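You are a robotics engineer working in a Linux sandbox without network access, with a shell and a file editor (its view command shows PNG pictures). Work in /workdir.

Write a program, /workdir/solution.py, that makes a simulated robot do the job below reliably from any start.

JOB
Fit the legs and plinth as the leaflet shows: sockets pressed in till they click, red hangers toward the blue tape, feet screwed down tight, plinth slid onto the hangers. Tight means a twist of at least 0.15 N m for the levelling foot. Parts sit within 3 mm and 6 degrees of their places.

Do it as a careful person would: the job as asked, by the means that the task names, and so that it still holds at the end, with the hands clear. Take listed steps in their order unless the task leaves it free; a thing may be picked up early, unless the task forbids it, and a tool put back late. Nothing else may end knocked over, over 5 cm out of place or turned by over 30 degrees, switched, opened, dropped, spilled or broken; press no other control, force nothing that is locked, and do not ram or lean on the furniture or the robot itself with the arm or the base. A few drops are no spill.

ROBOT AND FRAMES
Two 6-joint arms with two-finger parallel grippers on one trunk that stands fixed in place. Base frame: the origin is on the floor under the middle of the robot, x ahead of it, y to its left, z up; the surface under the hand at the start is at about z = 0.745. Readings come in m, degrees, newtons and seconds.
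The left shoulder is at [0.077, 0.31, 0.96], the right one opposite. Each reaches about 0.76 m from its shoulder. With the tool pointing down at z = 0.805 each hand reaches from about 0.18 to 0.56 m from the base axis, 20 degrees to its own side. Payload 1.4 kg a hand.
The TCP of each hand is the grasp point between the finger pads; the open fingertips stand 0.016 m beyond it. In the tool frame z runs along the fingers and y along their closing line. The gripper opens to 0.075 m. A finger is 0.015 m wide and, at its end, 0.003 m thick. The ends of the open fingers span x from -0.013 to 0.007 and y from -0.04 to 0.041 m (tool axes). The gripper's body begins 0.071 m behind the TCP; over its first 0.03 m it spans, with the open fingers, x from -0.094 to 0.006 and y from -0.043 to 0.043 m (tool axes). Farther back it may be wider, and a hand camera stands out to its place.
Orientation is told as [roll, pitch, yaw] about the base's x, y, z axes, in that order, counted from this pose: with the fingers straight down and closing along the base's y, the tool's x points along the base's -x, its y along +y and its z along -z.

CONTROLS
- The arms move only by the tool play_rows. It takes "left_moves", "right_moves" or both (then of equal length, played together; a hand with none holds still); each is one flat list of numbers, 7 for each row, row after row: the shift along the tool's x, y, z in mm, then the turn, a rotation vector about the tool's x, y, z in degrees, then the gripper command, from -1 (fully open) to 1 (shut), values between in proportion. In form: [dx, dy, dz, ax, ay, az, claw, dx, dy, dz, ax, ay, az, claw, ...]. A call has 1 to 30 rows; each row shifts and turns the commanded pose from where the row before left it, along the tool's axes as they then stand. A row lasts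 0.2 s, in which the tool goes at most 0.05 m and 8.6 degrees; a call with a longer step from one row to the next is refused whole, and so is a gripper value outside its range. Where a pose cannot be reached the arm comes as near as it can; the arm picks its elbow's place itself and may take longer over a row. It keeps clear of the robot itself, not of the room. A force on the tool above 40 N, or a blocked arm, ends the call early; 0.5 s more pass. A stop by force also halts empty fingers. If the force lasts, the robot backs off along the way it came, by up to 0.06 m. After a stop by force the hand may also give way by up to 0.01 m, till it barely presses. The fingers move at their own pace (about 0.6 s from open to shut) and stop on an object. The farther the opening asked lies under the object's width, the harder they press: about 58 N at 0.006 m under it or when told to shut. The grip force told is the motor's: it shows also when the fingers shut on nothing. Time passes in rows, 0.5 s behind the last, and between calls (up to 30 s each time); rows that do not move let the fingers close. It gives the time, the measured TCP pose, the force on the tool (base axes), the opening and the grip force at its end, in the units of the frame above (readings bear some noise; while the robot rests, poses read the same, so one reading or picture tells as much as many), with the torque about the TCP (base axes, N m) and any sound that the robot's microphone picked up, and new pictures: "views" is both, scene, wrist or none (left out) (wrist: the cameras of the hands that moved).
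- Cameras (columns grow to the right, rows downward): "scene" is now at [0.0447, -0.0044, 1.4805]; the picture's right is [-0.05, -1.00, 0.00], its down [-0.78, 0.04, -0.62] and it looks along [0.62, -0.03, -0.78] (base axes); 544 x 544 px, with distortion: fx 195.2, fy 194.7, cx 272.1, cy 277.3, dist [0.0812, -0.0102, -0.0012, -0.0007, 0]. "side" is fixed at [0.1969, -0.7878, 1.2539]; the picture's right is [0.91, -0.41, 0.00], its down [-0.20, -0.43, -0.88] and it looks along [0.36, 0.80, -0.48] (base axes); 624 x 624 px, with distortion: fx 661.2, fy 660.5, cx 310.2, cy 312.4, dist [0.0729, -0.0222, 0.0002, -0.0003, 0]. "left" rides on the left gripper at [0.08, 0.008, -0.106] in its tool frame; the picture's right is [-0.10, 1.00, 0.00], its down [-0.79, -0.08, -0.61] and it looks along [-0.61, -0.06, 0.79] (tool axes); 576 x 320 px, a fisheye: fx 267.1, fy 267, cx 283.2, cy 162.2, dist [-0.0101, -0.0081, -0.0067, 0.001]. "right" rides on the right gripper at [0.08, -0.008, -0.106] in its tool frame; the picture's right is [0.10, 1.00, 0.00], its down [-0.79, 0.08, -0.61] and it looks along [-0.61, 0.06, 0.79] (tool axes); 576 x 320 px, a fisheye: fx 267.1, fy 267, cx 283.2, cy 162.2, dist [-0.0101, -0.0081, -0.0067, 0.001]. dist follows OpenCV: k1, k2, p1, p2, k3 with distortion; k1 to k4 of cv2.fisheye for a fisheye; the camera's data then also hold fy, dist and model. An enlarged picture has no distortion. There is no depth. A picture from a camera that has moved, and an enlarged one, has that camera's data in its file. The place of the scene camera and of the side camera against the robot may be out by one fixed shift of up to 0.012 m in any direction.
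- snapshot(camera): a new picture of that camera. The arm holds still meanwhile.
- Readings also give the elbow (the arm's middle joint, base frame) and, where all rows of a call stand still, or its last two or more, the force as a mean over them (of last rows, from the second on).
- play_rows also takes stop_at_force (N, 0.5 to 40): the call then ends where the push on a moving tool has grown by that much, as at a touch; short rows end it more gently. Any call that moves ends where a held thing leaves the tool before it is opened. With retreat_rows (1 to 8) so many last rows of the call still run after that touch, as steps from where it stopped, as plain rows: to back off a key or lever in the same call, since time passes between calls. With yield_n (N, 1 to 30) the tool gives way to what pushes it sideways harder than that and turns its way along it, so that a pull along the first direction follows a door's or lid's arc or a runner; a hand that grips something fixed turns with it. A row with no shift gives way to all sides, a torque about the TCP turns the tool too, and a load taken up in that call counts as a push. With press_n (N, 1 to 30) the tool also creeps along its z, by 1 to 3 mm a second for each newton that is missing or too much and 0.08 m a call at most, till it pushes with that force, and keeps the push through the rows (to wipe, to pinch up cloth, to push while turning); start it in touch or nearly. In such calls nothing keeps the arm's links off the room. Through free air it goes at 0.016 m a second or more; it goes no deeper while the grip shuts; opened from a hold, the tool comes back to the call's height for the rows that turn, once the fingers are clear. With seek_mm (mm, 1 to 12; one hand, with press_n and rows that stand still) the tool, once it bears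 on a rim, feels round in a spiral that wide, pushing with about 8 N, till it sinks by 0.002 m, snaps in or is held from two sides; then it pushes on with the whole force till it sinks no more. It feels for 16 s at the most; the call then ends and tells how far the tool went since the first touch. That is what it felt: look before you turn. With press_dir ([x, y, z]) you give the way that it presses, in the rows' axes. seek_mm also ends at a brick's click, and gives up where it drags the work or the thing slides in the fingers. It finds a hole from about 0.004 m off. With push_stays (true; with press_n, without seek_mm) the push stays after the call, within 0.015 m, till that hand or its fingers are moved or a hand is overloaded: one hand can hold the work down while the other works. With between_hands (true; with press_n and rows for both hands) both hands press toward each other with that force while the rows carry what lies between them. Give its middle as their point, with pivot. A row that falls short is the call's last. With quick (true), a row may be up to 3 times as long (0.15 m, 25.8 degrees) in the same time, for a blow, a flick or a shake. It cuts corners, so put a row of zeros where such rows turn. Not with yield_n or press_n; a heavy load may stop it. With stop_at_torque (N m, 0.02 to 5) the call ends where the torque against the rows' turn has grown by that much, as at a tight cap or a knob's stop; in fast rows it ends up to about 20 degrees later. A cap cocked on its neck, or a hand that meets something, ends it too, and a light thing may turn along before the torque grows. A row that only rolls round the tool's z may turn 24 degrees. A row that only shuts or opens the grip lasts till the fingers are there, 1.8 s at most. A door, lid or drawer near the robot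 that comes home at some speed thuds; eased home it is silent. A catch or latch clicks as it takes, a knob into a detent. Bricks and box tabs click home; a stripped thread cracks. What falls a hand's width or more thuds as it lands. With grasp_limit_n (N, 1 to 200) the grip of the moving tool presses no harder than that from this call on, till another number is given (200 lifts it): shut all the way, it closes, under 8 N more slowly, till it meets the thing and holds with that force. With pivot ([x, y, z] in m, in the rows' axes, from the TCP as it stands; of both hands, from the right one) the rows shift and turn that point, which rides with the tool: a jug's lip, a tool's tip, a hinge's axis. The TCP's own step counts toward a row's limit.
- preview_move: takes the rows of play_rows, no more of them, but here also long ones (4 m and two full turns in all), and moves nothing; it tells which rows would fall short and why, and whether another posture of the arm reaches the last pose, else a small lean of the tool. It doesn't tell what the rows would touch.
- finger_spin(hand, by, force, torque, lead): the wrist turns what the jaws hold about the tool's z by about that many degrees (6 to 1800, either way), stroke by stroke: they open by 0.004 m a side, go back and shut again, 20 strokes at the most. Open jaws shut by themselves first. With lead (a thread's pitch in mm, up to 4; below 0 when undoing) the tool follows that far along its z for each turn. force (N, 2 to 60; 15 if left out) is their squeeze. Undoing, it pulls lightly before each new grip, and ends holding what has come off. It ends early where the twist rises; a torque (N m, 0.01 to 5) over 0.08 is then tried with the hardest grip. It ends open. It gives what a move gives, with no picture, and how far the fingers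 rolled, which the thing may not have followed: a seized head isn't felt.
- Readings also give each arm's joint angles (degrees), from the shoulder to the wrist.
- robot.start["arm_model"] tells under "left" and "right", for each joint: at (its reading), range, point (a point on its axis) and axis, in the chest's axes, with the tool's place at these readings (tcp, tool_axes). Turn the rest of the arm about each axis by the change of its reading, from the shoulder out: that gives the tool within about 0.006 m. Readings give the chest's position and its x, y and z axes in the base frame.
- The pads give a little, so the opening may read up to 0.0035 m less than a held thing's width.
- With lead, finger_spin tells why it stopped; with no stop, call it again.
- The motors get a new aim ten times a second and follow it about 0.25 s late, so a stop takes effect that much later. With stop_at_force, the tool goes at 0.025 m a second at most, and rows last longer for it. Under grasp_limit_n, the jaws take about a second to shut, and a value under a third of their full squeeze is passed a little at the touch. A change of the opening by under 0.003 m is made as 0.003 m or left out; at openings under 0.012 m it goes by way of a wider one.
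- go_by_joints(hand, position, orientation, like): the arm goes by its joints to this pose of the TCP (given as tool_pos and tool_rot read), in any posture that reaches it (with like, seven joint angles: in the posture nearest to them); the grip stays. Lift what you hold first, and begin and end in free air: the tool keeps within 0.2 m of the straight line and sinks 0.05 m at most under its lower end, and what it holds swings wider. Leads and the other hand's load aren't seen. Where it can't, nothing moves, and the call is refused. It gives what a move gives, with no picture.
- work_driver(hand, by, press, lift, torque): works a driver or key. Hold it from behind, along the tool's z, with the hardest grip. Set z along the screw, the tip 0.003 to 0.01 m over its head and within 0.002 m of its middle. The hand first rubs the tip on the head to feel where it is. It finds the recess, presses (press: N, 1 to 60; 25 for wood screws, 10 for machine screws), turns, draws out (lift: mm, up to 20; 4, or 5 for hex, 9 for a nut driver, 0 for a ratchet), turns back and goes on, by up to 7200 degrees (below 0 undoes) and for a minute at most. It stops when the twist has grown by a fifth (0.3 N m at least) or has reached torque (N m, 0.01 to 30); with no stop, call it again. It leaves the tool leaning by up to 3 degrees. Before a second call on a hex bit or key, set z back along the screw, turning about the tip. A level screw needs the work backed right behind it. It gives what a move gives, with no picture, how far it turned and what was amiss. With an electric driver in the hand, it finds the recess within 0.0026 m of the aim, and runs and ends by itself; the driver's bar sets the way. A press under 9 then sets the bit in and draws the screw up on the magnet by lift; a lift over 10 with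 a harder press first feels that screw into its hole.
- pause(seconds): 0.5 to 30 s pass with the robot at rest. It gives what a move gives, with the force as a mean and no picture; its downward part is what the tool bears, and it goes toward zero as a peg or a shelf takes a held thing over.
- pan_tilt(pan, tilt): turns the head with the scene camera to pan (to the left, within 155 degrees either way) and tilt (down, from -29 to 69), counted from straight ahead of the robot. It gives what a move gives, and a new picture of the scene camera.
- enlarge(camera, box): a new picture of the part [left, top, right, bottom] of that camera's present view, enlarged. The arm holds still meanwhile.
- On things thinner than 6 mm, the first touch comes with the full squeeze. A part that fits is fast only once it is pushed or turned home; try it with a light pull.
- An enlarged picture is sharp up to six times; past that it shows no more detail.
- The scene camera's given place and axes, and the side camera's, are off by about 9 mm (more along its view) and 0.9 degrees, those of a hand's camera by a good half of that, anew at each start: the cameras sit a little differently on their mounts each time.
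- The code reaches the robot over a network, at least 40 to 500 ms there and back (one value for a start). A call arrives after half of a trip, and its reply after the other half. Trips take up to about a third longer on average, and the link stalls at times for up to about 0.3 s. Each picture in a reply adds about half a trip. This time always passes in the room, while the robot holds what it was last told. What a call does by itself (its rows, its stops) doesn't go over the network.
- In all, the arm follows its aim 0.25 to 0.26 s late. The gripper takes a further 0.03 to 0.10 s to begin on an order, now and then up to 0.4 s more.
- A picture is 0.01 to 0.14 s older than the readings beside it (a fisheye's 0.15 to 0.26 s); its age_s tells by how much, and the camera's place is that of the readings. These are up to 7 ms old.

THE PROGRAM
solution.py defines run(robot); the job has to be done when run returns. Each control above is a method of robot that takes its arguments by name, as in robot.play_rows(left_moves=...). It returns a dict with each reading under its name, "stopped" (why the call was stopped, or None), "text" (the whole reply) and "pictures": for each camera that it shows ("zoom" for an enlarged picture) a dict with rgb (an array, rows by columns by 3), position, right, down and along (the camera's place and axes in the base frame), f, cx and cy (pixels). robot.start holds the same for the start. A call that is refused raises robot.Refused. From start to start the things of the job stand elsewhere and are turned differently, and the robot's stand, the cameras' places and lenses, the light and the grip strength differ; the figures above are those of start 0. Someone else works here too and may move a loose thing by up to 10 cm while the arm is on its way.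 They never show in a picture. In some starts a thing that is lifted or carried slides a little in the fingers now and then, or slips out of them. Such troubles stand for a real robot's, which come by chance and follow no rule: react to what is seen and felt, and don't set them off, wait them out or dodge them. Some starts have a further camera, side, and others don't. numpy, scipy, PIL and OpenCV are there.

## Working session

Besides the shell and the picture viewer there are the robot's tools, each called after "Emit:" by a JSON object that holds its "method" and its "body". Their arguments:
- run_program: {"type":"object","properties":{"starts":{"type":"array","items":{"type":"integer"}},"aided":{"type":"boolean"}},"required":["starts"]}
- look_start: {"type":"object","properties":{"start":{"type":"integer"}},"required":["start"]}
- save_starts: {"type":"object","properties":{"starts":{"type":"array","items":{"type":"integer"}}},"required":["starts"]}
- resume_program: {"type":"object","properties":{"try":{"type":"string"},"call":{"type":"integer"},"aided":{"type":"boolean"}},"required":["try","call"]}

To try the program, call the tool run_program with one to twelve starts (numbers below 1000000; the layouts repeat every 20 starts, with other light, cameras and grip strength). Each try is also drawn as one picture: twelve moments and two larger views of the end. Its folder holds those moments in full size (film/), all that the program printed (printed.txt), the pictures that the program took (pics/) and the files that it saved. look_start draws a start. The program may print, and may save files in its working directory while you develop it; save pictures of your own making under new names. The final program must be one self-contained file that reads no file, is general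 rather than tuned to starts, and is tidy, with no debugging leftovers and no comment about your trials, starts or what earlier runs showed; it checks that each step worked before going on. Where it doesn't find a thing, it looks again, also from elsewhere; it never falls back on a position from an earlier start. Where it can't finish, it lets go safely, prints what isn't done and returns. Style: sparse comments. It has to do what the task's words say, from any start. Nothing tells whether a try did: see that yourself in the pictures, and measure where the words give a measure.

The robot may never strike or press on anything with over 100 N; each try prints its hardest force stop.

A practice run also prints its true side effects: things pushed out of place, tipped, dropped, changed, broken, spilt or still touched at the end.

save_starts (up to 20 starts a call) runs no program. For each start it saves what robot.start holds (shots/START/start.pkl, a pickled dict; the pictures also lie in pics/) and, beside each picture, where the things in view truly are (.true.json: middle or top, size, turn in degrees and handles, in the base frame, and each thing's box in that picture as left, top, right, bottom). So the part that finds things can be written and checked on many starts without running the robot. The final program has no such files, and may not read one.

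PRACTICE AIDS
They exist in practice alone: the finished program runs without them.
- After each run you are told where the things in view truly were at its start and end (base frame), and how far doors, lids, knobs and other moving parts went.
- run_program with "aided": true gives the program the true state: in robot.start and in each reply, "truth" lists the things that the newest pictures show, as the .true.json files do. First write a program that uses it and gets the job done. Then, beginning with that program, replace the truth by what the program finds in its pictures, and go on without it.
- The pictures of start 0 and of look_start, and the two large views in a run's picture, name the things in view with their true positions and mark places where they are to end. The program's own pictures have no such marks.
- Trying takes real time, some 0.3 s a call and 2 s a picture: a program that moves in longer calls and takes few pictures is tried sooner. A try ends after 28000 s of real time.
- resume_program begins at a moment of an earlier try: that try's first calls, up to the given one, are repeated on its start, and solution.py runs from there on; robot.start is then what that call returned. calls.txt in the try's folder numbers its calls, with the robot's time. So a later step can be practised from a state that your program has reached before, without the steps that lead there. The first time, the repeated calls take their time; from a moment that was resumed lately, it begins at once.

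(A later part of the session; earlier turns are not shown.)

```bash
cd /workdir; cat src/c_vision.py src/d_arm.py
```

```text
# ---------------------------------------------------------------- fitting shapes to pictures

def camera_pose(pic):
    R = Rotation.from_matrix(np.c_[pic["right"], pic["down"], pic["along"]]).as_matrix()
    return pose(R, pic["position"])


def pixels(pic, C):
    """Where points given in the camera's axes lie in one of its plain, distorted pictures."""
    k = pic["dist"]
    if pic["model"] == "fisheye":
        r = np.maximum(np.hypot(C[:, 0], C[:, 1]), 1e-9)
        t = np.minimum(np.arctan2(r, C[:, 2]), 1.3)
        xy = C[:, :2] * (t * (1 + k[0] * t**2 + k[1] * t**4 + k[2] * t**6 + k[3] * t**8) / r)[:, None]
    else:
        xy = C[:, :2] / C[:, 2:]
        r2 = np.minimum((xy**2).sum(1, keepdims=True), 4)
        xy = xy * (1 + k[0] * r2 + k[1] * r2**2)
    return xy * [pic["f"], pic["fy"]] + [pic["cx"], pic["cy"]]


def sample(image, u):
    flat = u.reshape(len(u), -1, 2).astype(np.float32)
    out = cv2.remap(image, flat[..., 0], flat[..., 1], cv2.INTER_LINEAR, borderMode=cv2.BORDER_REPLICATE)
    return out.reshape(u.shape[:-1] + image.shape[2:])


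class View:
    """An enlarged (pinhole) picture and its camera's pose."""

    def __init__(self, pic, T):
        self.T, self.f, self.centre = T, pic["f"], np.array([pic["cx"], pic["cy"]])
        self.rgb = np.asarray(pic["rgb"], np.float32)
        self.tone = np.log(cv2.GaussianBlur(self.rgb, (0, 0), 0.9) + 30)
        self.limit = np.array(self.rgb.shape[1::-1]) - 1
        self.edges = {}

    def project(self, P):
        C = apply(inv(self.T), P)
        return C[..., :2] / np.maximum(C[..., 2:], 1e-3) * self.f + self.centre

    def rays(self, u):
        xy = (np.asarray(u, float) - self.centre) / self.f
        return np.concatenate([xy, np.ones_like(xy[..., :1])], -1) @ self.T[:3, :3].T

    def on_plane(self, u, z):
        d = self.rays(u)
        return self.T[:3, 3] + d * (z - self.T[2, 3]) / d[..., 2:]

    def inside(self, u, margin=3):
        return ((u > margin) & (u < self.limit - margin)).all(-1)

    def edge_maps(self, blur):
        """Edge strength from 0 to 1 in eight directions."""
        if blur not in self.edges:
            gx, gy = (cv2.Sobel(self.tone, -1, i, 1 - i, scale=0.125) for i in (1, 0))
            xx, xy, yy = (cv2.GaussianBlur((a * b).mean(2), (0, 0), 0.8) for a, b in ((gx, gx), (gx, gy), (gy, gy)))
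            maps = []
            for a in np.arange(8) * math.pi / 8:
                c, s = math.cos(2 * a), math.sin(2 * a)
                along = np.maximum((xx - yy) * c + 2 * xy * s - 0.6 * (xx + yy), 0) / 0.4
                maps.append(cv2.GaussianBlur(along / (xx + yy + 0.02**2), (0, 0), blur))
            self.edges[blur] = np.array(maps)
        return self.edges[blur]


def hidden(P, eye, solids, grow):
    """Which of the points P lie behind one of the convex solids."""
    out = np.zeros(len(P), bool)
    for planes in solids:
        start = P @ planes[:, :3].T - planes[:, 3] - grow
        rate = (eye - P) @ planes[:, :3].T
        t = -start / np.where(np.abs(rate) < 1e-12, 1e-12, rate)
        enter = np.where(rate < 0, t, 0).max(1)
        out |= np.maximum(enter, 0) < np.where(rate >= 0, t, 1).min(1)
    return out


def seen_edges(shape, T, view, blockers=()):
    """The visible edge samples: points (shape's axes), pixels and picture normals."""
    eye = apply(inv(T), view.T[:3, 3])
    sight = unit(eye - shape.points)
    f1, f2 = (shape.n1 * sight).sum(1) > 0, (shape.n2 * sight).sum(1) > 0
    keep = np.where(shape.smooth, f1 ^ f2, f1 | f2)
    corner = (shape.n1 + shape.n2)[keep]
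    out = unit(np.cross(shape.tangents[keep], sight[keep]))
    out *= np.sign((out * corner).sum(1, keepdims=True))
    out = np.where((f1 & f2)[keep, None], unit(corner), out)
    P, D = shape.points[keep] + shape.bevel[keep] * (out - corner), shape.tangents[keep]
    W = apply(T, P)
    u = view.project(W)
    keep = view.inside(u) & ~hidden(P, eye, shape.solids, -0.55 * MM)
    for solids, B, grow in blockers:
        back = inv(B)
        keep &= ~hidden(apply(back, W), apply(back, view.T[:3, 3]), solids, grow)
    d = unit(view.project(apply(T, P[keep] + D[keep] * 1e-4)) - u[keep])
    return P[keep], u[keep], d[:, ::-1] * [1, -1]


def find_edges(view, u, normal, reach):
    """Offsets along the normals to the likeliest edges, and how clear these are."""
    s = np.arange(-reach - 1.5, reach + 1.6, 0.5)
    along = normal[:, None, None, ::-1] * [1, -1] * np.array([-1.5, 0, 1.5])[:, None]
    profile = sample(view.tone, u[:, None, None] + normal[:, None, None] * s[:, None, None] + along).mean(2)
    g = np.sqrt(((profile[:, 2:] - profile[:, :-2])**2).mean(2))
    low, mid, high = g[:, :-2], g[:, 1:-1], g[:, 2:]
    s = s[2:-2]
    clear = mid**2 / (mid**2 + 0.015**2) * ((mid >= low) & (mid > high))
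    best = (clear * mid**0.3 * np.exp(-(s / reach)**2)).argmax(1)
    low, mid, high, clear = (a[np.arange(len(u)), best] for a in (low, mid, high, clear))
    return s[best] + 0.25 * np.clip((high - low) / np.maximum(2 * mid - low - high, 1e-9), -1, 1), clear


def slide(shape, T, view, blockers, reach, blur=1.5):
    """Best shift of the shape across the picture within reach (pixels): score and pose."""
    P, u, normal = seen_edges(shape, T, view, blockers)
    if len(P) < 12:
        return 0.0, T
    pick = slice(None, None, max(1, len(P) // 150))
    maps, step = view.edge_maps(blur), max(1, int(blur))
    way = np.round(np.arctan2(normal[pick, 1], normal[pick, 0]) / math.pi * 8).astype(int) % 8
    s = np.arange(-int(reach / step), int(reach / step) + 1) * step
    x, y = (np.clip(np.round(u[pick, i, None] + s).astype(int), 0, view.limit[i]) for i in (0, 1))
    score = maps[way[:, None, None], y[:, :, None], x[:, None, :]].mean(0)
    score *= 1 - 0.15 * (s[:, None]**2 + s**2) / reach**2
    j, i = np.unravel_index(score.argmax(), score.shape)
    depth = apply(inv(view.T) @ T, P.mean(0))[2]
    return float(score[j, i]), moved(T, view.T[:3, :2] @ [s[i], s[j]] * depth / view.f)


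class Fit:
    """A fitted pose, the share of its visible edges that the pictures bear out, and their number."""

    def __init__(self, T, support=0.0, count=0, weight=None):
        self.T, self.support, self.count, self.weight = T, support, count, weight

    def good(self, support=0.55, count=25):
        return self.support >= support and self.count >= count


def spread(mm, degrees, frame=None, T=None):
    """Prior weights of a pose T from its scatter along and about the room's axes, or those of a frame."""
    weights = np.diag(1 / np.r_[np.broadcast_to(mm, 3) * MM, np.radians(np.broadcast_to(degrees, 3))]**2)
    if frame is None:
        return weights
    R, J = frame[:3, :3].T, np.zeros((6, 6))
    J[:3, :3] = J[3:, 3:] = R
    J[:3, 3:] = R @ np.cross(np.eye(3), frame[:3, 3] - T[:3, 3]).T
    return J.T @ weights @ J


def fit(shape, T, views, prior, blockers=(), anchor=None, reaches=(6, 4, 3, 2, 2)):
    """Draws the shape's edges onto those in the views; the prior ties it to the anchor pose."""
    anchor = T if anchor is None else anchor
    result = Fit(T)
    for reach in reaches:
        marks = []
        for view in views:
            P, u, normal = seen_edges(shape, T, view, blockers)
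            if len(P):
                gap, clear = find_edges(view, u, normal, reach)
                marks.append((view, P, u + normal * gap[:, None], normal, clear))
        if not marks:
            return Fit(T)
        for _ in range(3):
            H, b, hits = prior.copy(), prior @ offset(T, anchor), []
            for view, P, goal, normal, clear in marks:
                W = apply(T, P)
                C = apply(inv(view.T), W)
                miss = ((goal - view.project(W)) * normal).sum(1)
                g = np.c_[normal, -(normal * C[:, :2]).sum(1) / C[:, 2]] * view.f / C[:, 2:] @ view.T[:3, :3].T
                J = np.c_[g, np.cross(W - T[:3, 3], g)]
                w = clear / (1 + (miss / (0.35 * reach))**2)**2
                H += J.T @ (J * w[:, None])
                b += J.T @ (miss * w)
                hits.append(np.minimum(1, 1.5 * clear) * (np.abs(miss) < 1 + 0.25 * MM * view.f / C[:, 2]))
            T = nudged(T, np.linalg.solve(H, b))
        hits = np.concatenate(hits)
        result = Fit(T, float(hits.mean()), len(hits), H)
    return result




def search(shape, guesses, views, prior, blockers=(), reach=12 * MM, keep=3):
    """The best fit from several rough poses, each of which may be off by `reach` across the picture."""
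    view = views[0]
    scale = view.f / size(guesses[0][:3, 3] - view.T[:3, 3])
    blur = 1.5 if reach * scale < 40 else 3.0
    slid = sorted((slide(shape, T, view, blockers, reach * scale, blur) for T in guesses), key=lambda s: -s[0])
    fits = [fit(shape, T, views, prior, blockers, reaches=(9, 6, 4, 3, 2, 2)) for _, T in slid[:keep]]
    return max(fits, key=lambda f: f.support * min(1, f.count / 40))


def enlarged(robot, camera, lens, T, points, least):
    """An enlarged view round the given points, from a camera at pose T."""
    u = pixels(lens, apply(inv(T), points))
    limit = np.array(lens["rgb"].shape[1::-1])
    half = np.minimum(np.maximum(np.ptp(u, axis=0), least), limit) / 2
    middle = np.clip((u.min(0) + u.max(0)) / 2, half, limit - half)
    box = [int(b) for b in (*(middle - half), *(middle + half))]
    return View(robot.enlarge(camera=camera, box=box)["pictures"]["zoom"], T)


def around(points, margin):
    return (np.reshape(points, (-1, 1, 3)) + np.r_[np.eye(3), -np.eye(3)] * margin).reshape(-1, 3)


# ---------------------------------------------------------------- the arms

SIDE = {"left": 1, "right": -1}
DOWN = np.diag([-1.0, 1, -1, 1])
UPPER_ARM, FOREARM, WRIST_LINK, WRIST_TO_TCP = 0.264, (0.245, 0.06), 0.074, (0.044, 0, 0.1663)
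JOINT_LOW, JOINT_HIGH = np.array([-140, -88, 24, -88, -88, -118]), np.array([140, 118, 170, 88, 88, 118])
STIFFNESS = np.array([80, 80, 80, 9.5, 9.5, 9.5])
# Joint offsets and sag (degrees), base shift (mm), tool shift (mm) and tool turn (degrees).
ERROR_SPREAD = np.array([2, 0.7, 0.7, 2.5, 2.5, 3] + [0.01, 0.2, 0.3, 0.7, 0.7, 0.7] + [12, 12, 3] + [1] * 3 + [0.4] * 3)


def pointing(p, yaw=0.0, lean=0.0, cant=0.0):
    """A tool pose that points down, leaning its tip forward by `lean` and leftward by `cant`."""
    return pose(rot("z", yaw) @ rot("y", -lean) @ rot("x", cant) @ DOWN, p)


def links(hand, q):
    """The frames of the six joints, and the tool's."""
    steps = (shift(0.06, 0.3 * SIDE[hand], 0.96) @ rot("z", q[0]), shift(0.02) @ rot("y", q[1]),
             shift(z=UPPER_ARM) @ rot("y", q[2] - 90), shift(FOREARM[0], 0, FOREARM[1]) @ rot("y", q[3] - 90),
             shift(z=-WRIST_LINK) @ rot("x", q[4]), DOWN @ rot("z", q[5]), shift(*WRIST_TO_TCP))
    return list(itertools.accumulate(steps, np.matmul))


def joints(hand, T):
    """Joint angles for one tool pose or a stack of them; beyond reach the elbow is straight."""
    x, y, z, p = (T[..., :3, i] for i in range(4))
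    w = p - T[..., :3, :3] @ WRIST_TO_TCP - [0.06, 0.3 * SIDE[hand], 0.96]
    azimuth = np.arctan2(w[..., 1], w[..., 0])
    c, s = np.cos(azimuth), np.sin(azimuth)
    across = [v[..., 1] * c - v[..., 0] * s for v in (x, y, z)]
    lean = np.arctan2(z[..., 0] * c + z[..., 1] * s, -z[..., 2])
    out = np.hypot(w[..., 0], w[..., 1]) - 0.02 - WRIST_LINK * np.sin(lean)
    up = w[..., 2] + WRIST_LINK * np.cos(lean)
    a, b, d = UPPER_ARM, math.hypot(*FOREARM), np.hypot(out, up)
    shoulder = np.arctan2(out, up) - np.arccos(np.clip((a * a + d * d - b * b) / (2 * a * d), -1, 1))
    elbow = math.atan2(FOREARM[1], FOREARM[0]) + np.arccos(np.clip((d * d - a * a - b * b) / (2 * a * b), -1, 1))
    return np.degrees(np.stack([azimuth, shoulder, elbow, math.pi - lean - shoulder - elbow,
                                np.arcsin(np.clip(across[2], -1, 1)), np.arctan2(across[0], across[1])], -1))


def joint_axes(frames):
    return np.array([F[:3, i] for F, i in zip(frames, (2, 1, 1, 1, 0, 2))]), np.array([F[:3, 3] for F in frames[:6]])


def torques(frames, force, at, twist=(0, 0, 0)):
    """What each joint has to give for a force through a point of the tool, and a twist."""
    axes, points = joint_axes(frames)
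    return (axes * (np.cross(apply(frames[6], at) - points, force) + twist)).sum(1)


def slack(q):
    """Degrees to the nearest joint limit."""
    return np.minimum(q - JOINT_LOW, JOINT_HIGH - q).min(-1)


def line(A, B, step=30 * MM, degrees=7):
    x = offset(A, B)
    n = max(1, math.ceil(max(size(x[:3]) / step, math.degrees(size(x[3:])) / degrees)))
    return [nudged(A, x * (i + 1) / n) for i in range(n)]


class Arm:
    """One arm. Poses are true ones in the room unless they are called read or ordered."""

    def __init__(self, robot, hand):
        self.robot, self.hand, self.claw = robot, hand, -1.0
        self.errors, self.sightings = np.zeros(len(ERROR_SPREAD)), []
        self.note(robot.start)
        self.ordered, self.lens = self.read, robot.start["pictures"][hand]
        self.mount = inv(self.read) @ camera_pose(self.lens)

    def note(self, reply):
        R = Rotation.from_euler("xyz", reply[self.hand + "_tool_rot"], degrees=True).as_matrix()
        self.read = pose(R, reply[self.hand + "_tool_pos"]) @ DOWN
        self.width, self.reply = reply[self.hand + "_width"], reply
        self.force = np.array(reply.get(self.hand + "_mean force", reply[self.hand + "_ft_force"]))

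    def true(self, read, errors=None):
        e = self.errors if errors is None else errors
        q = joints(self.hand, read)
        frames = links(self.hand, q)
        lever = torques(frames, UP, (-0.04, 0, -0.11))
        bent = links(self.hand, q + e[:6] + e[6:12] * lever * 10)[6]
        return moved(nudged(read, offset(frames[6], bent)), e[12:15] * MM) @ pose(turn(np.radians(e[18:])), e[15:18] * MM)

    def aim(self, T):
        """The reading at which the tool truly is at T."""
        read = T
        for _ in range(3):
            read = nudged(read, offset(self.true(read), T))
        return read

    @property
    def pose(self):
        return self.true(self.read)

    def learn(self, seen, known):
        """Refines the errors from a thing whose pose is known and has just been seen."""
        self.sightings.append((self.read, known @ inv(seen) @ self.pose))
        scatter = np.r_[[1.2 * MM] * 3, np.radians([0.3] * 3)]

        def misses(x):
            return np.concatenate([x] + [offset(self.true(read, x * ERROR_SPREAD), T) / scatter
                                         for read, T in self.sightings])

        best = least_squares(misses, self.errors / ERROR_SPREAD, loss="soft_l1", f_scale=2, max_nfev=12)
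        self.errors = best.x * ERROR_SPREAD

    def look(self, points):
        return enlarged(self.robot, self.hand, self.lens, self.pose @ self.mount, points, 190)

    def blocker(self):
        return hand_solids(self.width), self.pose, 1 * MM

    def play(self, orders, **options):
        """Runs through ordered poses, one a row. Returns why it stopped, if it did."""
        for i in range(0, len(orders), 30):
            rows = []
            for T in orders[i:i + 30]:
                step, self.ordered = inv(self.ordered) @ T, T
                rows += [*step[:3, 3] / MM, *np.degrees(turn_of(step)), self.claw]
            reply = self.robot.play_rows(**{self.hand + "_moves": [float(v) for v in rows]}, **options)
            self.note(reply)
            if reply["stopped"] or "out of reach" in reply["text"]:
                self.ordered = self.read
                return reply["stopped"] or "out of reach"
        return None

    def swing(self, *stops):
        """Ordered poses that lead through the stops by the joints, where the arm is never out of reach."""
        orders, last = [], self.ordered
        for T in stops:
            goal = self.aim(T)
            a, b = joints(self.hand, last), joints(self.hand, goal)
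            for F in (links(self.hand, a + (b - a) * t)[6] for t in np.linspace(0, 1, 2 + int(np.abs(b - a).max() / 6))[1:-1]):
                orders += line(last, F, 45 * MM, 8)
                last = F
            orders += line(last, goal, 45 * MM, 8)
            last = goal
        return orders

    def pushing(self, order, force, at=(0, 0, 0), twist=(0, 0, 0)):
        """The order under which the soft joints, held at `order`, give just this force and twist."""
        q = joints(self.hand, order)
        return links(self.hand, q + np.degrees(torques(links(self.hand, q), force, at, twist) / STIFFNESS))[6]

    def glide(self, T, step=15 * MM, **options):
        return self.play(line(self.ordered, self.aim(T), step, 6), **options)

    def settle(self, T, tolerance=1.0 * MM, tries=3):
        """Works off what the soft joints leave between the reading and T."""
        goal = self.aim(T)
        for _ in range(tries):
            miss = offset(self.read, goal)
            if size(miss[:3]) < tolerance and size(miss[3:]) < 12 * tolerance:
                break
            self.play(line(self.ordered, nudged(self.ordered, miss)))

    def grip(self, width, **options):
        self.claw = float(np.clip(1 - width / 0.0375, -1, 1))
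        self.play([self.ordered] * 3, **options)
```

```bash
cd /workdir; cat exp/common.py exp/e8.py exp/log.py exp/rec.py build.sh dv.py sh.py
```

```text
BOARD=board_shape();SOCKET,POST,HANGER,FOOT=socket_shape(),post_shape(),hanger_shape(),foot_shape()
SPEC={'socket':(SOCKET,34.5,16.5,range(0,360,90),8),'post':(POST,26,48,range(0,360,90),39),'hanger':(HANGER,34.9,12,(90,270),8),'foot':(FOOT,43,25,range(0,360,15),14.5)}
def viewpoint(target, distance, yaw, lean, cant=0):
    T = pointing((0,0,0), yaw, lean, cant)
    return moved(T, target - apply(T, np.array([.08,0,-.106]) + distance*np.array([-.37,0,.93])))
def home(a): return pointing((.3,.28*SIDE[a.hand],1.0),0,10)
def park(a): a.play(a.swing(pointing((.1,.53*SIDE[a.hand],.98),80*SIDE[a.hand])))
def said(a):
    t=a.reply['text'].split('\n');return [l[:150] for l in t if not l.startswith(('left_','right_','chest','head','clock','left j','right j','stops so','stopped'))]
def setup(r):
    arms={h:Arm(r,h) for h in SIDE}
    for a in arms.values(): park(a)
    truth=r.snapshot(camera='scene')['truth'];lens=r.last['pictures']['scene']
    t=[t for t in truth if 'floor' in t['name']][0]
    B0=pose(rot('z',t['yaw']),[*t['centre'][:2],BOARD_Z])
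    for a in arms.values():
        s=SIDE[a.hand];n=0
        for d,yaw,lean,cant,dx,dy in [(.24,35,20,0,-.05,.06),(.24,-85,20,0,-.05,0),(.25,-25,38,0,.03,-.03)]:
            T=viewpoint(B0[:3,3]+[dx,dy*s,0],d,yaw*s,lean,cant*s)
            if slack(joints(a.hand,T))<0: continue
            a.play(a.swing(*([home(a)] if n==0 else []),T))
            if n==0:
                v=a.look(around(apply(a.pose,[[0,y,z] for y in(-.042,.042) for z in(16*MM,-20*MM)]),.012));v.T=a.mount
                f=search(finger_shape(a.width),[pose(None,v.T[:3,2]*d*MM) for d in range(-27,28,3)],[v],spread(10,.3),reach=.016,keep=5)
                a.mount=inv(f.T)@a.mount;log('fingers',f.support,f.T[:3,3]/MM)
            n+=1;v=a.look(around(apply(B0,BOARD.corners),.03))
            t=[t for t in r.snapshot(camera='scene')['truth'] if 'floor' in t['name']][0]
            B0=pose(rot('z',t['yaw']),[*t['centre'][:2],BOARD_Z])
            g=[nudged(B0,np.r_[v.T[:3,2]*d,0,0,math.radians(y)]) for y in(-6,-3,0,3,6) for d in(-.008,0,.008)]
            f=search(BOARD,g,[v],spread(20,4),[a.blocker()],reach=.03,keep=4);log('board',f.support,mmdeg(offset(B0,f.T)))
            if f.good(): a.learn(f.T,B0)
        a.play(a.swing(home(a)));park(a)
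    return arms,B0
def from_truth(r,kind,near):
    t=min([t for t in r.snapshot(camera='scene')['truth'] if kind in t['name']],key=lambda t:size(np.array(t['centre'][:2])-near))
    T=pose(rot('z',t['yaw']),t['centre'])@shift(0,-.0075*(kind=='hanger'),-SPEC[kind][4]*MM)
    return T
def grasp(kind,yaw,lean):
    G=pointing((0,0,0),yaw,lean)@shift(2*MM,0,-2*MM);low=apply(G,np.array([[7,0,16],[-4,0,16]])*MM)[:,2].min()
    return raised(G,{'socket':6,'post':36,'hanger':2.5,'foot':15}[kind]*MM-low)
def choose(a,kind,X,goals,leans=range(0,50,5)):
    best=None
    for yaw in SPEC[kind][3]:
        for lean in leans:
            G=grasp(kind,yaw,lean)
            for Y in goals:
                s=min(slack(joints(a.hand,raised(Z@G,h))) for Z in(X,Y) for h in(0,.06))
                c=min(s,18)-abs(lean-10)*.3
                if best is None or c>best[0]: best=(c,G,Y,yaw,lean,s)
    log('choose',kind,best[3:]);return best[1],best[2]
def locate(a,kind,X,wide,name):
    sh=SPEC[kind][0];v=a.look(around(apply(X,sh.corners),.02 if wide else .008));bl=[a.blocker()]
    pr=spread(5,[3,3,5] if kind!='foot' else [3,3,.1])
    f=search(sh,[X@rot('z',y) for y in(-8,0,8)],[v],pr,bl,reach=.015) if wide else search(sh,[X],[v],pr,bl,reach=.006)
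    log(name,kind,show(name,v,[(sh,f.T)],bl),f.support,f.count,mmdeg(offset(X,f.T)));return f.T
def pick(r,a,kind,near,goals,**k):
    X=from_truth(r,kind,near);G,Y=choose(a,kind,X,goals,**k);w=SPEC[kind][1]*MM
    a.claw=1-(w+.016)/.0375
    a.play(a.swing(home(a),raised(X@G,.1),raised(X@G,.05)))
    X=from_truth(r,kind,X[:2,3]);X=locate(a,kind,X,True,'hover')
    a.glide(raised(X@G,.02));a.glide(X@G,8*MM);a.settle(X@G)
    X=locate(a,kind,X,False,'at');log('  off',mmdeg(offset(a.pose,X@G)));a.settle(X@G,1.5*MM)
    H=inv(a.pose)@X;H0=inv(G);H=pose(H0,[H[0,3],H0[1,3],H[2,3]])
    a.grip(0);log('  width',a.width*1000,a.reply[a.hand+'_grip_force'])
    st=a.glide(raised(a.pose,.08))
    if a.width<w-.005:
        log('LOST',st);a.grip(.06);return pick(r,a,kind,X[:2,3],goals,**k)
    return H,Y
def in_hand(a,kind,H,v,first=False):
    sh=SPEC[kind][0];X=a.pose@H;pr=spread([3,.7,3],[.7,4,.7 if kind!='foot' else .1],a.pose,X);bl=[a.blocker()]
    f=search(sh,[X],[v],pr,bl,reach=.004) if first else search(sh,[X],[v],pr,bl,reach=.002)
    log('  in hand',f.support,f.count,mmdeg(offset(H,inv(a.pose)@f.T)));return inv(a.pose)@f.T
def align(a,kind,H,tshape,TT,rel,heights,extra=()):
    """TT pose of target thing, rel = seated pose of the part in it"""
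    sh=SPEC[kind][0]
    for i,h in enumerate(heights):
        T=raised(TT@rel,h)@inv(H)
        if i==0: a.play(a.swing(home(a),raised(T,.06),T))
        else: a.glide(T,6*MM);a.settle(T,.6*MM)
        v=a.look(np.r_[around(apply(a.pose@H,sh.corners),.005),around((TT@rel)[:3,3],.06 if tshape is BOARD else .035),around(apply(TT,[0,0,.03]) if tshape is POST else (TT@rel)[:3,3],.02)])
        H=in_hand(a,kind,H,v,i==0);bl=[a.blocker(),(sh.solids,a.pose@H,1.5*MM),*extra]
        pr=spread(3,.5);f=search(tshape,[TT],[v],pr,bl,reach=.008) if i==0 else search(tshape,[TT],[v],pr,bl,reach=.004)
        log('  target',show('align '+kind,v,[(sh,a.pose@H),(tshape,f.T)],[a.blocker()]),f.support,f.count,mmdeg(offset(TT@rel,f.T@rel)),'part off',mmdeg(offset(f.T@rel,a.pose@H)));TT=f.T
    T=raised(TT@rel,heights[-1])@inv(H);a.settle(T,.6*MM);log('  final off',mmdeg(offset(TT@rel,a.pose@H)))
    return H,TT
def probe(a,H,goal,steps,limit=30):
    f0=a.force.copy()
    for dz in steps:
        st=a.play([raised(a.ordered,-dz*MM)]+[raised(a.ordered,-dz*MM)]*2)
        log('   step',dz,'off',mmdeg(offset(goal,a.pose@H)),'lag',offset(a.read,a.ordered)[:3]/MM,'F',a.force-f0,st or '',said(a) or '')
        if st or size(a.force-f0)>limit: break
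def leave(a,kind):
    a.play(line(a.ordered,a.read));a.grip(SPEC[kind][1]*MM+.014);a.glide(raised(a.pose,.07))

def press(a,H,goal,forces):
    base=nudged(a.ordered,offset(a.pose,goal@inv(H)));at=H[:3,3]
    a.play(line(a.ordered,base,4*MM)+[base]*2);f0=a.force.copy();last=0
    log('   down',mmdeg(offset(goal,a.pose@H)),said(a) or '')
    for F in forces:
        st=a.play([a.pushing(base,-UP*f,at) for f in np.linspace(last,F,2+int(abs(F-last)/3))[1:]]+[a.pushing(base,-UP*F,at)]*2);last=F
        log('   F',F,'off',mmdeg(offset(goal,a.pose@H)),'lag',offset(a.read,a.ordered)[:3]/MM,'F',a.force-f0,st or '',said(a) or '')
        if st: break
def tr(r,kind,near):
    t=min([t for t in r.snapshot(camera='side')['truth'] if kind in t['name']],key=lambda t:size(np.array(t['centre'][:2])-near[:2]))
    return t['centre'],t['yaw'],t['tilt']

def nearest(r,a,kind,goals,**k):
    best=None
    for t in r.snapshot(camera='scene')['truth']:
        if kind in t['name'] and t['tilt']<4 and t['centre'][2]<{'socket':.776,'post':.795,'foot':.772,'hanger':.765}[kind] and t['centre'][1]*SIDE[a.hand]>.1:
            d=abs(size(np.array(t['centre'][:2])-[.06,.3*SIDE[a.hand]])-.4)
            if best is None or d<best[0]: best=(d,t['centre'][:2])
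    return pick(r,a,kind,best[1],goals,**k)
def tr(r,kind,near):
    t=min([t for t in r.snapshot(camera='scene')['truth'] if kind in t['name']],key=lambda t:size(np.array(t['centre'][:2])-near[:2]))
    return t['centre'],t['yaw'],t['tilt']
def run(robot):
    r=Recorder(robot)
    try: go(r)
    finally: r.save()
def go(r):
    arms,B=setup(r);L,R=arms['left'],arms['right']
    sym=lambda T:[T@rot('z',y) for y in range(0,360,90)]
    var=int(r.start['pictures']['scene']['f']*10)%2;log('variant',var)
    H,Y=nearest(r,L,'socket',sym(B@shift(*SEATS[0]*MM)),leans=[40]);rel=inv(B)@Y
    H,B1=align(L,'socket',H,BOARD,B,rel,[.035,.014])
    press(L,H,B1@rel,[5,0]);base=L.ordered;f0=L.force
    for F in(12,20,28):
        d=(L.ordered[:3,:3].T@-UP).tolist()
        rows=[L.pushing(base,-UP*f,H[:3,3]) for f in np.linspace(0,F,10)]+[L.pushing(base,-UP*F,H[:3,3])]*8 if var else [base]*18
        st=L.play(rows,press_n=F,press_dir=d);log('  press_n',F,mmdeg(offset(B1@rel,L.pose@H)),L.force-f0,L.reply['left_ft_torque'],st,said(L))
        L.play([L.ordered]*3);log('    after',mmdeg(offset(B1@rel,L.pose@H)),L.force-f0,said(L),tr(r,'socket',Y[:3,3]))
        L.play(line(L.ordered,base)) if var else None
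        L.play([L.ordered]*3);log('    back',mmdeg(offset(B1@rel,L.pose@H)),L.force-f0)
        if var: break
    L.ordered=L.read;leave(L,'socket');log(tr(r,'floor',B[:3,3]),tr(r,'socket',Y[:3,3]))
    H,Y=nearest(r,L,'socket',sym(B@shift(*SEATS[3]*MM)));rel=inv(B)@Y
    H,B1=align(L,'socket',H,BOARD,B,rel,[.035,.014])
    press(L,H,B1@rel,[5,10,14,18,22,26,30,34,0])
    leave(L,'socket');S=locate(L,'socket',B1@rel,False,'seated');log(tr(r,'socket',S[:3,3]))
    H,Y=nearest(r,L,'post',sym(S@shift(z=.004)));rel=inv(S)@Y
    H,S1=align(L,'post',H,SOCKET,S,rel,[.04,.027])
    press(L,H,S1@rel,[5,15,25,0])
    leave(L,'post');locate(L,'post',S1@rel,False,'seated');L.play(L.swing(home(L)));park(L)
    P=from_truth(r,'post',S[:2,3]);log(tr(r,'post',S[:3,3]))
    H,Y=nearest(r,R,'foot',[P@shift(z=.064)@rot('z',y) for y in range(0,360,15)],leans=[25]);rel=inv(P)@Y
    H,P1=align(R,'foot',H,POST,P,rel,[.035,.02])
    press(R,H,raised(P1@rel,.010),[4,0]);log(tr(r,'foot',S[:3,3]))
    R.play(line(R.ordered,R.read));C=(R.pose@H)[:3,3];T0=R.pose
    about=lambda T,d: pose(None,C)@rot('z',d)@pose(None,-C)@T
    ok=[d for d in range(-160,161,8) if slack(joints('right',R.aim(about(T0,d))))>6];lo,hi=min(ok),min(max(ok),min(ok)+120);log('range',lo,hi)
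    X=R.pose@H;at=0;R.grip(0,grasp_limit_n=10)
    for k in range(14):
        st=R.play([R.pushing(R.aim(about(T0,d)),-UP*2) for d in np.arange(at,lo-1,-8)])
        log('   turned',at-lo,st,R.width*1000,R.force,np.array(R.reply['right_ft_torque']),mmdeg(offset(R.read,R.ordered))[3:],said(R),tr(r,'foot',S[:3,3]))
        if R.width<.03: break
        R.claw=1-.054/.0375
        R.play([R.aim(about(T0,lo))]*4+[R.aim(about(T0,d)) for d in np.arange(lo,hi+1,8)]);at=hi
        v=R.look(around(apply(P1,[0,0,.075]),.045));bl=[R.blocker()]
        f=search(FOOT,[X],[v],spread(3,[2,2,.1]),bl,reach=.005);X=f.T;g=search(POST,[P1],[v],spread(3,.5),bl+[(FOOT.solids,X,MM)],reach=.005)
        log('stroke',k,show('stroke',v,[(FOOT,X),(POST,g.T)],bl),f.support,g.support,mmdeg(offset(g.T@rel,X))[:5])
        T0=raised(T0,X[2,3]-C[2]);C=np.r_[C[:2],X[2,3]]
        R.claw=1;R.play([R.aim(about(T0,hi))]*6)
    leave(R,'foot')


LOG=open('log.txt','w');DBG=[0]
def log(*a):
    print(*[np.round(x,2) if isinstance(x,(np.ndarray,float)) else x for x in a],file=LOG,flush=True)
def mmdeg(x): return x*np.r_[[1000]*3,[57.3]*3]
def show(name,view,items,blockers=()):
    im=(255*(view.rgb/255.)**.6).astype(np.uint8)[:,:,::-1].copy()
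    for k,(sh,T) in enumerate(items):
        P,u,n=seen_edges(sh,T,view,blockers)
        for q in u: cv2.circle(im,(int(round(q[0]*8)),int(round(q[1]*8))),8,[(0,255,0),(0,255,255),(255,0,255)][k%3],-1,cv2.LINE_AA,3)
    DBG[0]+=1;cv2.putText(im,f'{DBG[0]} {name}',(4,22),0,.7,(255,255,0),2)
    cv2.imwrite(f'dbg_{DBG[0]:03d}_{name.replace(" ","_")}.jpg',im,[1,85]);return DBG[0]


import pickle
np.set_printoptions(precision=4, suppress=True, linewidth=200)
class Recorder:
    def __init__(s, robot):
        s._r, s.start, s.Refused, s.rec, s.tag = robot, robot.start, robot.Refused, [], ''
        s._keep('start', {}, robot.start)
    def _keep(s, name, k, r):
        s.rec.append(dict(call=name, args=k, tag=s.tag, **{a: (v if a != 'pictures' else {c: {x: y for x, y in p.items() if x != 'rgb'} for c, p in v.items()}) for a, v in r.items()}))
    def __getattr__(s, name):
        def f(**k):
            r = getattr(s._r, name)(**k); s._keep(name, k, r); s.last = r
            return r
        return f
    def save(s): pickle.dump(s.rec, open('rec.pkl', 'wb'))
#!/bin/sh
# ./build.sh [extra files] : src/*.py (+ dev extras) -> solution.py
cat src/*.py "$@" > solution.py
python3 -m py_compile solution.py
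import pickle, glob, json, os, sys, time
for _f in sorted(glob.glob('/workdir/src/*.py')): exec(compile(open(_f).read(),_f,'exec'))
np.set_printoptions(precision=4,suppress=True,linewidth=200)
def load(run):
    rec=pickle.load(open(f'/workdir/runs/{run}/rec.pkl','rb'))
    fs=sorted([f for f in glob.glob(f'/workdir/runs/{run}/pics/*.png') if not os.path.basename(f).startswith('000_')],key=lambda f:int(os.path.basename(f).split('_')[0]))
    i=0
    for r in rec:
        for c,p in r.get('pictures',{}).items():
            while not fs[i].endswith('_'+c+'.png'): i+=1
            p['rgb']=cv2.imread(fs[i])[:,:,::-1].copy();p['file']=fs[i];i+=1
    return rec
def loadpic(f):
    p=json.load(open(f[:-4]+'.json'));p={k:(np.array(v) if isinstance(v,list) else v) for k,v in p.items()};p['rgb']=cv2.imread(f)[:,:,::-1].copy();return p
def draw(view,items,scale=1,gamma=.6,blockers=()):
    im=(255*(view.rgb/255.)**gamma).astype(np.uint8)[:,:,::-1].copy()
    im=cv2.resize(im,None,fx=scale,fy=scale,interpolation=cv2.INTER_CUBIC)
    for sh,T in items:
        P,u,n=seen_edges(sh,T,view,blockers)
        for q in (u+.5)*scale-.5: cv2.circle(im,(int(round(q[0]*8)),int(round(q[1]*8))),8,(0,255,0),-1,cv2.LINE_AA,3)
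    return im
def sheet(ims,f,cols=3,w=None):
    if w: ims=[cv2.resize(i,(w,int(i.shape[0]*w/i.shape[1])),interpolation=cv2.INTER_AREA) for i in ims]
    H=max(i.shape[0] for i in ims);W=max(i.shape[1] for i in ims)
    ims=[np.pad(i,((0,H-i.shape[0]),(0,W-i.shape[1]),(0,0))) for i in ims]
    while len(ims)%cols: ims.append(ims[0]*0)
    cv2.imwrite(f,np.vstack([np.hstack(ims[i:i+cols]) for i in range(0,len(ims),cols)]))
def fit_dims(maker,dims,obs,prior,rounds=(6,4,3,3,2,2,2),fixed={}):
    """obs: list of [view,T,blockers]; refines dims (dict) and poses"""
    names=list(dims);x=np.array([dims[n] for n in names],float);x0=x.copy();anch=[o[1] for o in obs]
    for reach in rounds:
        sh=maker(**dict(zip(names,x)),**fixed);alt=[maker(**dict(zip(names,x+d*.02)),**fixed) for d in np.eye(len(x))]
        n=len(x)+6*len(obs);H=np.zeros((n,n));b=np.zeros(n);H[:len(x),:len(x)]=np.eye(len(x))*.3;b[:len(x)]=(x0-x)*.3;sup=[]
        for k,(v,T,bl) in enumerate(obs):
            P,u,nr=seen_edges(sh,T,v,bl);gap,cl=find_edges(v,u,nr,reach);W=apply(T,P);C=apply(inv(v.T),W)
            g=np.c_[nr,-(nr*C[:,:2]).sum(1)/C[:,2]]*v.f/C[:,2:]@v.T[:3,:3].T
            J=np.zeros((len(P),n));i=len(x)+6*k;J[:,i:i+6]=np.c_[g,np.cross(W-T[:3,3],g)]
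            for j,a in enumerate(alt):
                P2,u2,n2=seen_edges(a,T,v,bl);D=np.linalg.norm(P[:,None]-P2[None],axis=2);m=D.argmin(1)
                J[:,j]=((u2[m]-u)*nr).sum(1)/.02*(D.min(1)<6e-5)
            w=cl/(1+(gap/(.35*reach))**2)**2;H+=J.T@(J*w[:,None]);b+=J.T@(gap*w)
            H[i:i+6,i:i+6]+=prior;b[i:i+6]+=prior@offset(T,anch[k]);sup.append((cl*(abs(gap)<1.5)).mean())
        d=np.linalg.solve(H,b);x+=d[:len(x)]
        for k,o in enumerate(obs): o[1]=nudged(o[1],d[len(x)+6*k:len(x)+6*k+6])
    print({n:round(float(a),2) for n,a in zip(names,x)},'sd',np.sqrt(np.diag(np.linalg.inv(H)))[:len(x)],'support',np.round(sup,2))
    return dict(zip(names,x))
def load(run):
    rec=pickle.load(open(f'/workdir/runs/{run}/rec.pkl','rb'))
    allf=sorted(glob.glob(f'/workdir/runs/{run}/pics/*.png'),key=lambda f:int(os.path.basename(f).split('_')[0]))
    fs=[f for f in allf if not os.path.basename(f).startswith('000_')]
    i=0
    for r in rec:
        for c,p in r.get('pictures',{}).items():
            if r.get('call')=='start': p['file']=f'/workdir/runs/{run}/pics/000_{c}.png'
            else:
                while not fs[i].endswith('_'+c+'.png'): i+=1
                p['file']=fs[i];i+=1
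            p['rgb']=cv2.imread(p['file'])[:,:,::-1].copy()
    return rec
class Fake:
    def __init__(s,start): s.start=start
import sys,glob,cv2,numpy as np
run=sys.argv[1];sel=sys.argv[2:]
fs=sorted(glob.glob(f'/workdir/runs/{run}/dbg_*.jpg'))
w=400;cols=4
if sel and sel[0].startswith('w'): w=int(sel[0][1:]);cols=1600//w;sel=sel[1:]
if sel:
    want=set()
    for s in sel:
        a=s.split('-');want|=set(range(int(a[0]),int(a[-1])+1))
    fs=[f for f in fs if int(f.split('dbg_')[1].split('_')[0]) in want]
ims=[cv2.imread(f) for f in fs];ims=[cv2.resize(i,(w,w),interpolation=cv2.INTER_AREA) for i in ims];cols=min(cols,len(ims))
while len(ims)%cols: ims.append(ims[0]*0)
cv2.imwrite('/tmp/a.png',np.vstack([np.hstack(ims[i:i+cols]) for i in range(0,len(ims),cols)]))
```

```bash
cd /workdir; cat runs/012_start18/log.txt | cut -c1-220; python3 sh.py 012_start18 w320
```

```text
fingers 0.99 [-7.3   2.5   9.54]
board 0.9 [ 1.65 -4.38  2.11 -1.2  -1.    0.89]
board 0.95 [ 1.92  0.57  0.9  -0.51  0.57 -0.22]
board 0.95 [-1.06 -2.7   0.57  0.02  0.15  0.19]
fingers 0.98 [-3.02  4.44 -0.79]
board 0.98 [-3.37 -2.9  -3.97 -1.71  1.11  1.58]
board 1.0 [ 2.51 -0.75  0.24  0.4   0.46  0.14]
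board 0.99 [ 0.03  1.75  0.56  0.18 -0.06 -0.3 ]
variant 1
choose socket (0, 40, np.float64(14.440125474616885))
hover socket 1 0.91 237 [-1.38  0.89 -3.49  0.37 -0.52  0.25]
at socket 2 0.22 222 [ 1.6   3.48  0.55  1.34 -0.44  0.55]
  off [0.88 3.31 0.26 1.74 0.08 0.57]
  width 33.1 55.5
  in hand 0.94 193 [-0.85 -0.04  0.11  0.56  1.18  0.32]
  target 3 1.0 73 [ 2.02 -0.82  2.91 -0.05 -0.03  0.35] part off [-2.67  2.48 29.33  0.34  1.62 -0.89]
  in hand 0.89 193 [-0.35 -0.02  0.39 -0.   -0.02  0.02]
  target 4 0.99 63 [-1.75 -0.86 -0.21  0.09 -0.04 -0.03] part off [ 2.19  0.83 13.57  0.02  0.11 -0.05]
  final off [ 0.43 -0.53 14.7   0.1  -0.19 -0.08]
   down [ 1.54 -2.07  8.88 -0.55 -0.51 -0.08] 
   F 5 off [ 0.61 -1.8   7.25 -0.57 -0.21 -0.38] lag [-20.94  14.41 -37.73] F [ 0.7  -0.65  4.02]  
   F 0 off [ 2.15 -1.52  8.75 -0.64 -0.31 -0.25] lag [-3.13 -0.36 -5.32] F [-2.37  2.51 -0.84]  
  press_n 12 [ 1.4  -2.86  3.68 -0.06 -0.08 -0.91] [-0.13 -0.36 14.19] [0.19, 0.25, 0.02] None []
    after [ 1.4  -2.86  3.78 -0.06 -0.08 -0.91] [ 0.71 -1.85 14.05] [] ([0.522, -0.096, 0.792], -2.0, 1)
    back [ 7.22 -4.46  8.6  -0.73 -1.41 -0.3 ] [ 0.96 -1.44  2.49]
([0.473, -0.006, 0.765], -91.0, 0) ([0.524, -0.096, 0.792], -1.0, 0)
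choose socket (90, 10, np.float64(38.82964428880399))
hover socket 5 0.9 236 [-3.21 -0.98 -3.19  0.69  1.46 -0.36]
at socket 6 0.92 225 [-0.1  -2.79  1.68  0.09 -0.46 -1.53]
  off [-1.57 -1.13  0.14  0.26 -0.36 -1.28]
  width 33.4 55.7
  in hand 0.88 187 [ 0.55  0.09  0.63 -0.77  0.11  0.31]
  target 7 1.0 75 [ 0.05  0.21 -1.39  0.15  0.09  0.18] part off [-3.6   1.85 25.31  0.56  1.02 -0.47]
  in hand 0.9 188 [-0.02 -0.01  0.06  0.1  -0.04 -0.26]
  target 8 1.0 49 [-0.27  0.02  0.77 -0.06 -0.14 -0.13] part off [-0.83  0.5  10.75  0.08  0.51  0.43]
  final off [-0.09  0.39 13.74  0.09 -0.08 -0.17]
   down [ 2.07 -1.46  9.36 -0.3  -0.69 -0.15] 
   F 5 off [ 1.69 -0.98  8.57 -0.1  -0.49 -0.11] lag [-5.94  3.82 -6.8 ] F [ 1.66 -1.    5.06]  
   F 10 off [ 1.2  -0.8   7.79  0.09 -0.49 -0.18] lag [-15.05  10.61 -18.24] F [0.42 0.68 7.95]  
   F 14 off [ 1.18 -0.14  7.48 -0.01 -0.49 -0.09] lag [-22.98  15.58 -27.26] F [ 2.9  -1.66 12.73]  
   F 18 off [ 0.97  0.17  6.8   0.28 -0.19 -0.24] lag [-31.02  21.18 -35.46] F [ 1.39 -0.52 15.71]  
   F 22 off [-1.02  1.64  5.12  0.48  0.01 -0.2 ] lag [-37.46  25.69 -42.22] F [ 2.41 -1.93 18.83]  
   F 26 off [-1.55  2.16  4.34  0.77  0.11 -0.25] lag [-45.47  31.33 -49.45] F [ 2.32 -1.81 22.37]  
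   F 30 off [-3.67  3.65 -6.08  1.06  0.7  -0.1 ] lag [-52.24  36.06 -46.54] F [ 3.99 -2.88 22.03]  ['heard: snap']
   F 34 off [ -6.19   4.48 -10.23   1.45   1.3   -0.23] lag [-58.77  41.58 -49.47] F [ 1.72 -1.27 23.91]  
   F 0 off [ 1.17 -0.02 -0.74  0.29 -0.39 -0.04] lag [ 3.79 -3.64 15.48] F [ 1.92 -0.98 -5.42]  
seated socket 9 0.98 248 [ 1.77  0.74 -1.23  1.09  0.74  0.43]
([0.4, 0.082, 0.782], -91.0, 0)
choose post (180, 10, np.float64(27.10216856473643))
hover post 10 0.94 158 [-4.61  1.02 -2.68  0.91  0.53  0.24]
at post 11 0.99 158 [ 0.15 -0.41  1.49  0.11  0.04 -0.25]
  off [ 0.61 -0.56  2.01  0.34  0.02 -0.42]
  width 25.1 55.7
  in hand 0.88 129 [-1.55  0.37 -0.73 -0.13 -2.45  0.12]
  target 12 0.99 156 [-2.74 -2.55 -2.74 -0.21  0.12 -0.95] part off [-0.88  3.91 32.83 -1.84  0.75  1.11]
  in hand 0.89 129 [-0.12  0.1   0.09 -0.08 -0.04 -0.01]
  target 13 0.99 152 [ 1.05  1.09  1.3  -0.15  0.13  0.18] part off [-2.09  0.29 25.13  0.18  0.06 -0.09]
  final off [-0.99 -0.38 28.31 -0.42  0.36 -0.02]
   down [ 1.67 -2.63 24.59 -0.52 -0.33  0.17] 
   F 5 off [ 1.28 -2.57 23.55 -1.01 -0.93  0.26] lag [ -3.56   1.48 -22.66] F [-1.63  0.94  3.34]  
   F 15 off [ 0.11 -3.17 22.16 -1.01 -0.73  0.23] lag [-18.11   9.68 -45.98] F [-2.32  1.75 12.36]  
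   F 25 off [-3.75 -1.37 15.96 -0.32  0.25  0.39] lag [-32.    17.02 -62.66] F [-2.41  2.13 20.06]  
   F 0 off [ 1.93 -2.55 24.33 -1.01 -1.32  0.21] lag [  3.37  -1.93 -10.5 ] F [-2.36  1.45 -2.19]  
seated post 14 0.32 158 [ 1.15 -4.42 -5.84  1.21 -2.23  0.91]
([0.401, 0.16, 0.778], -91.0, 107)
choose foot (0, 25, np.float64(-10.23921488820876))
hover foot 15 0.97 132 [-1.41  0.59  0.38 -0.03  0.48 -8.  ]
at foot 16 0.92 136 [ 0.11 -1.24 -0.11 -0.3   0.01  0.  ]
  off [ 0.35 -0.99 -0.02 -0.18  0.19  0.07]
  width 42.6 56.1
  in hand 0.92 122 [-0.39 -0.13 -0.49 -0.05  0.28  0.  ]
  target 17 0.3 198 [ 3.    3.19  3.64  0.11  0.23 -0.09] part off [  -2.4  -189.42  129.44   -0.18    9.05    8.64]
  in hand 0.91 122 [ 0.08 -0.   -0.17  0.11 -0.05 -0.  ]
  target 18 0.31 198 [ 1.92  0.61  0.45 -0.05 -0.3  -0.05] part off [  -6.56 -107.15   73.78    0.39    4.24    4.7 ]
  final off [ -7.14 -86.79  58.28   1.08   2.64   4.13]
   down [ -7.69 -81.07  47.69   1.39   2.18   3.63] ['right hand out of reach, approached as far as the arm can: row 3 (row 3: joint 4 at its end (1 is at the shoulder); short by 0.005 m and 0.0 degrees)']
```

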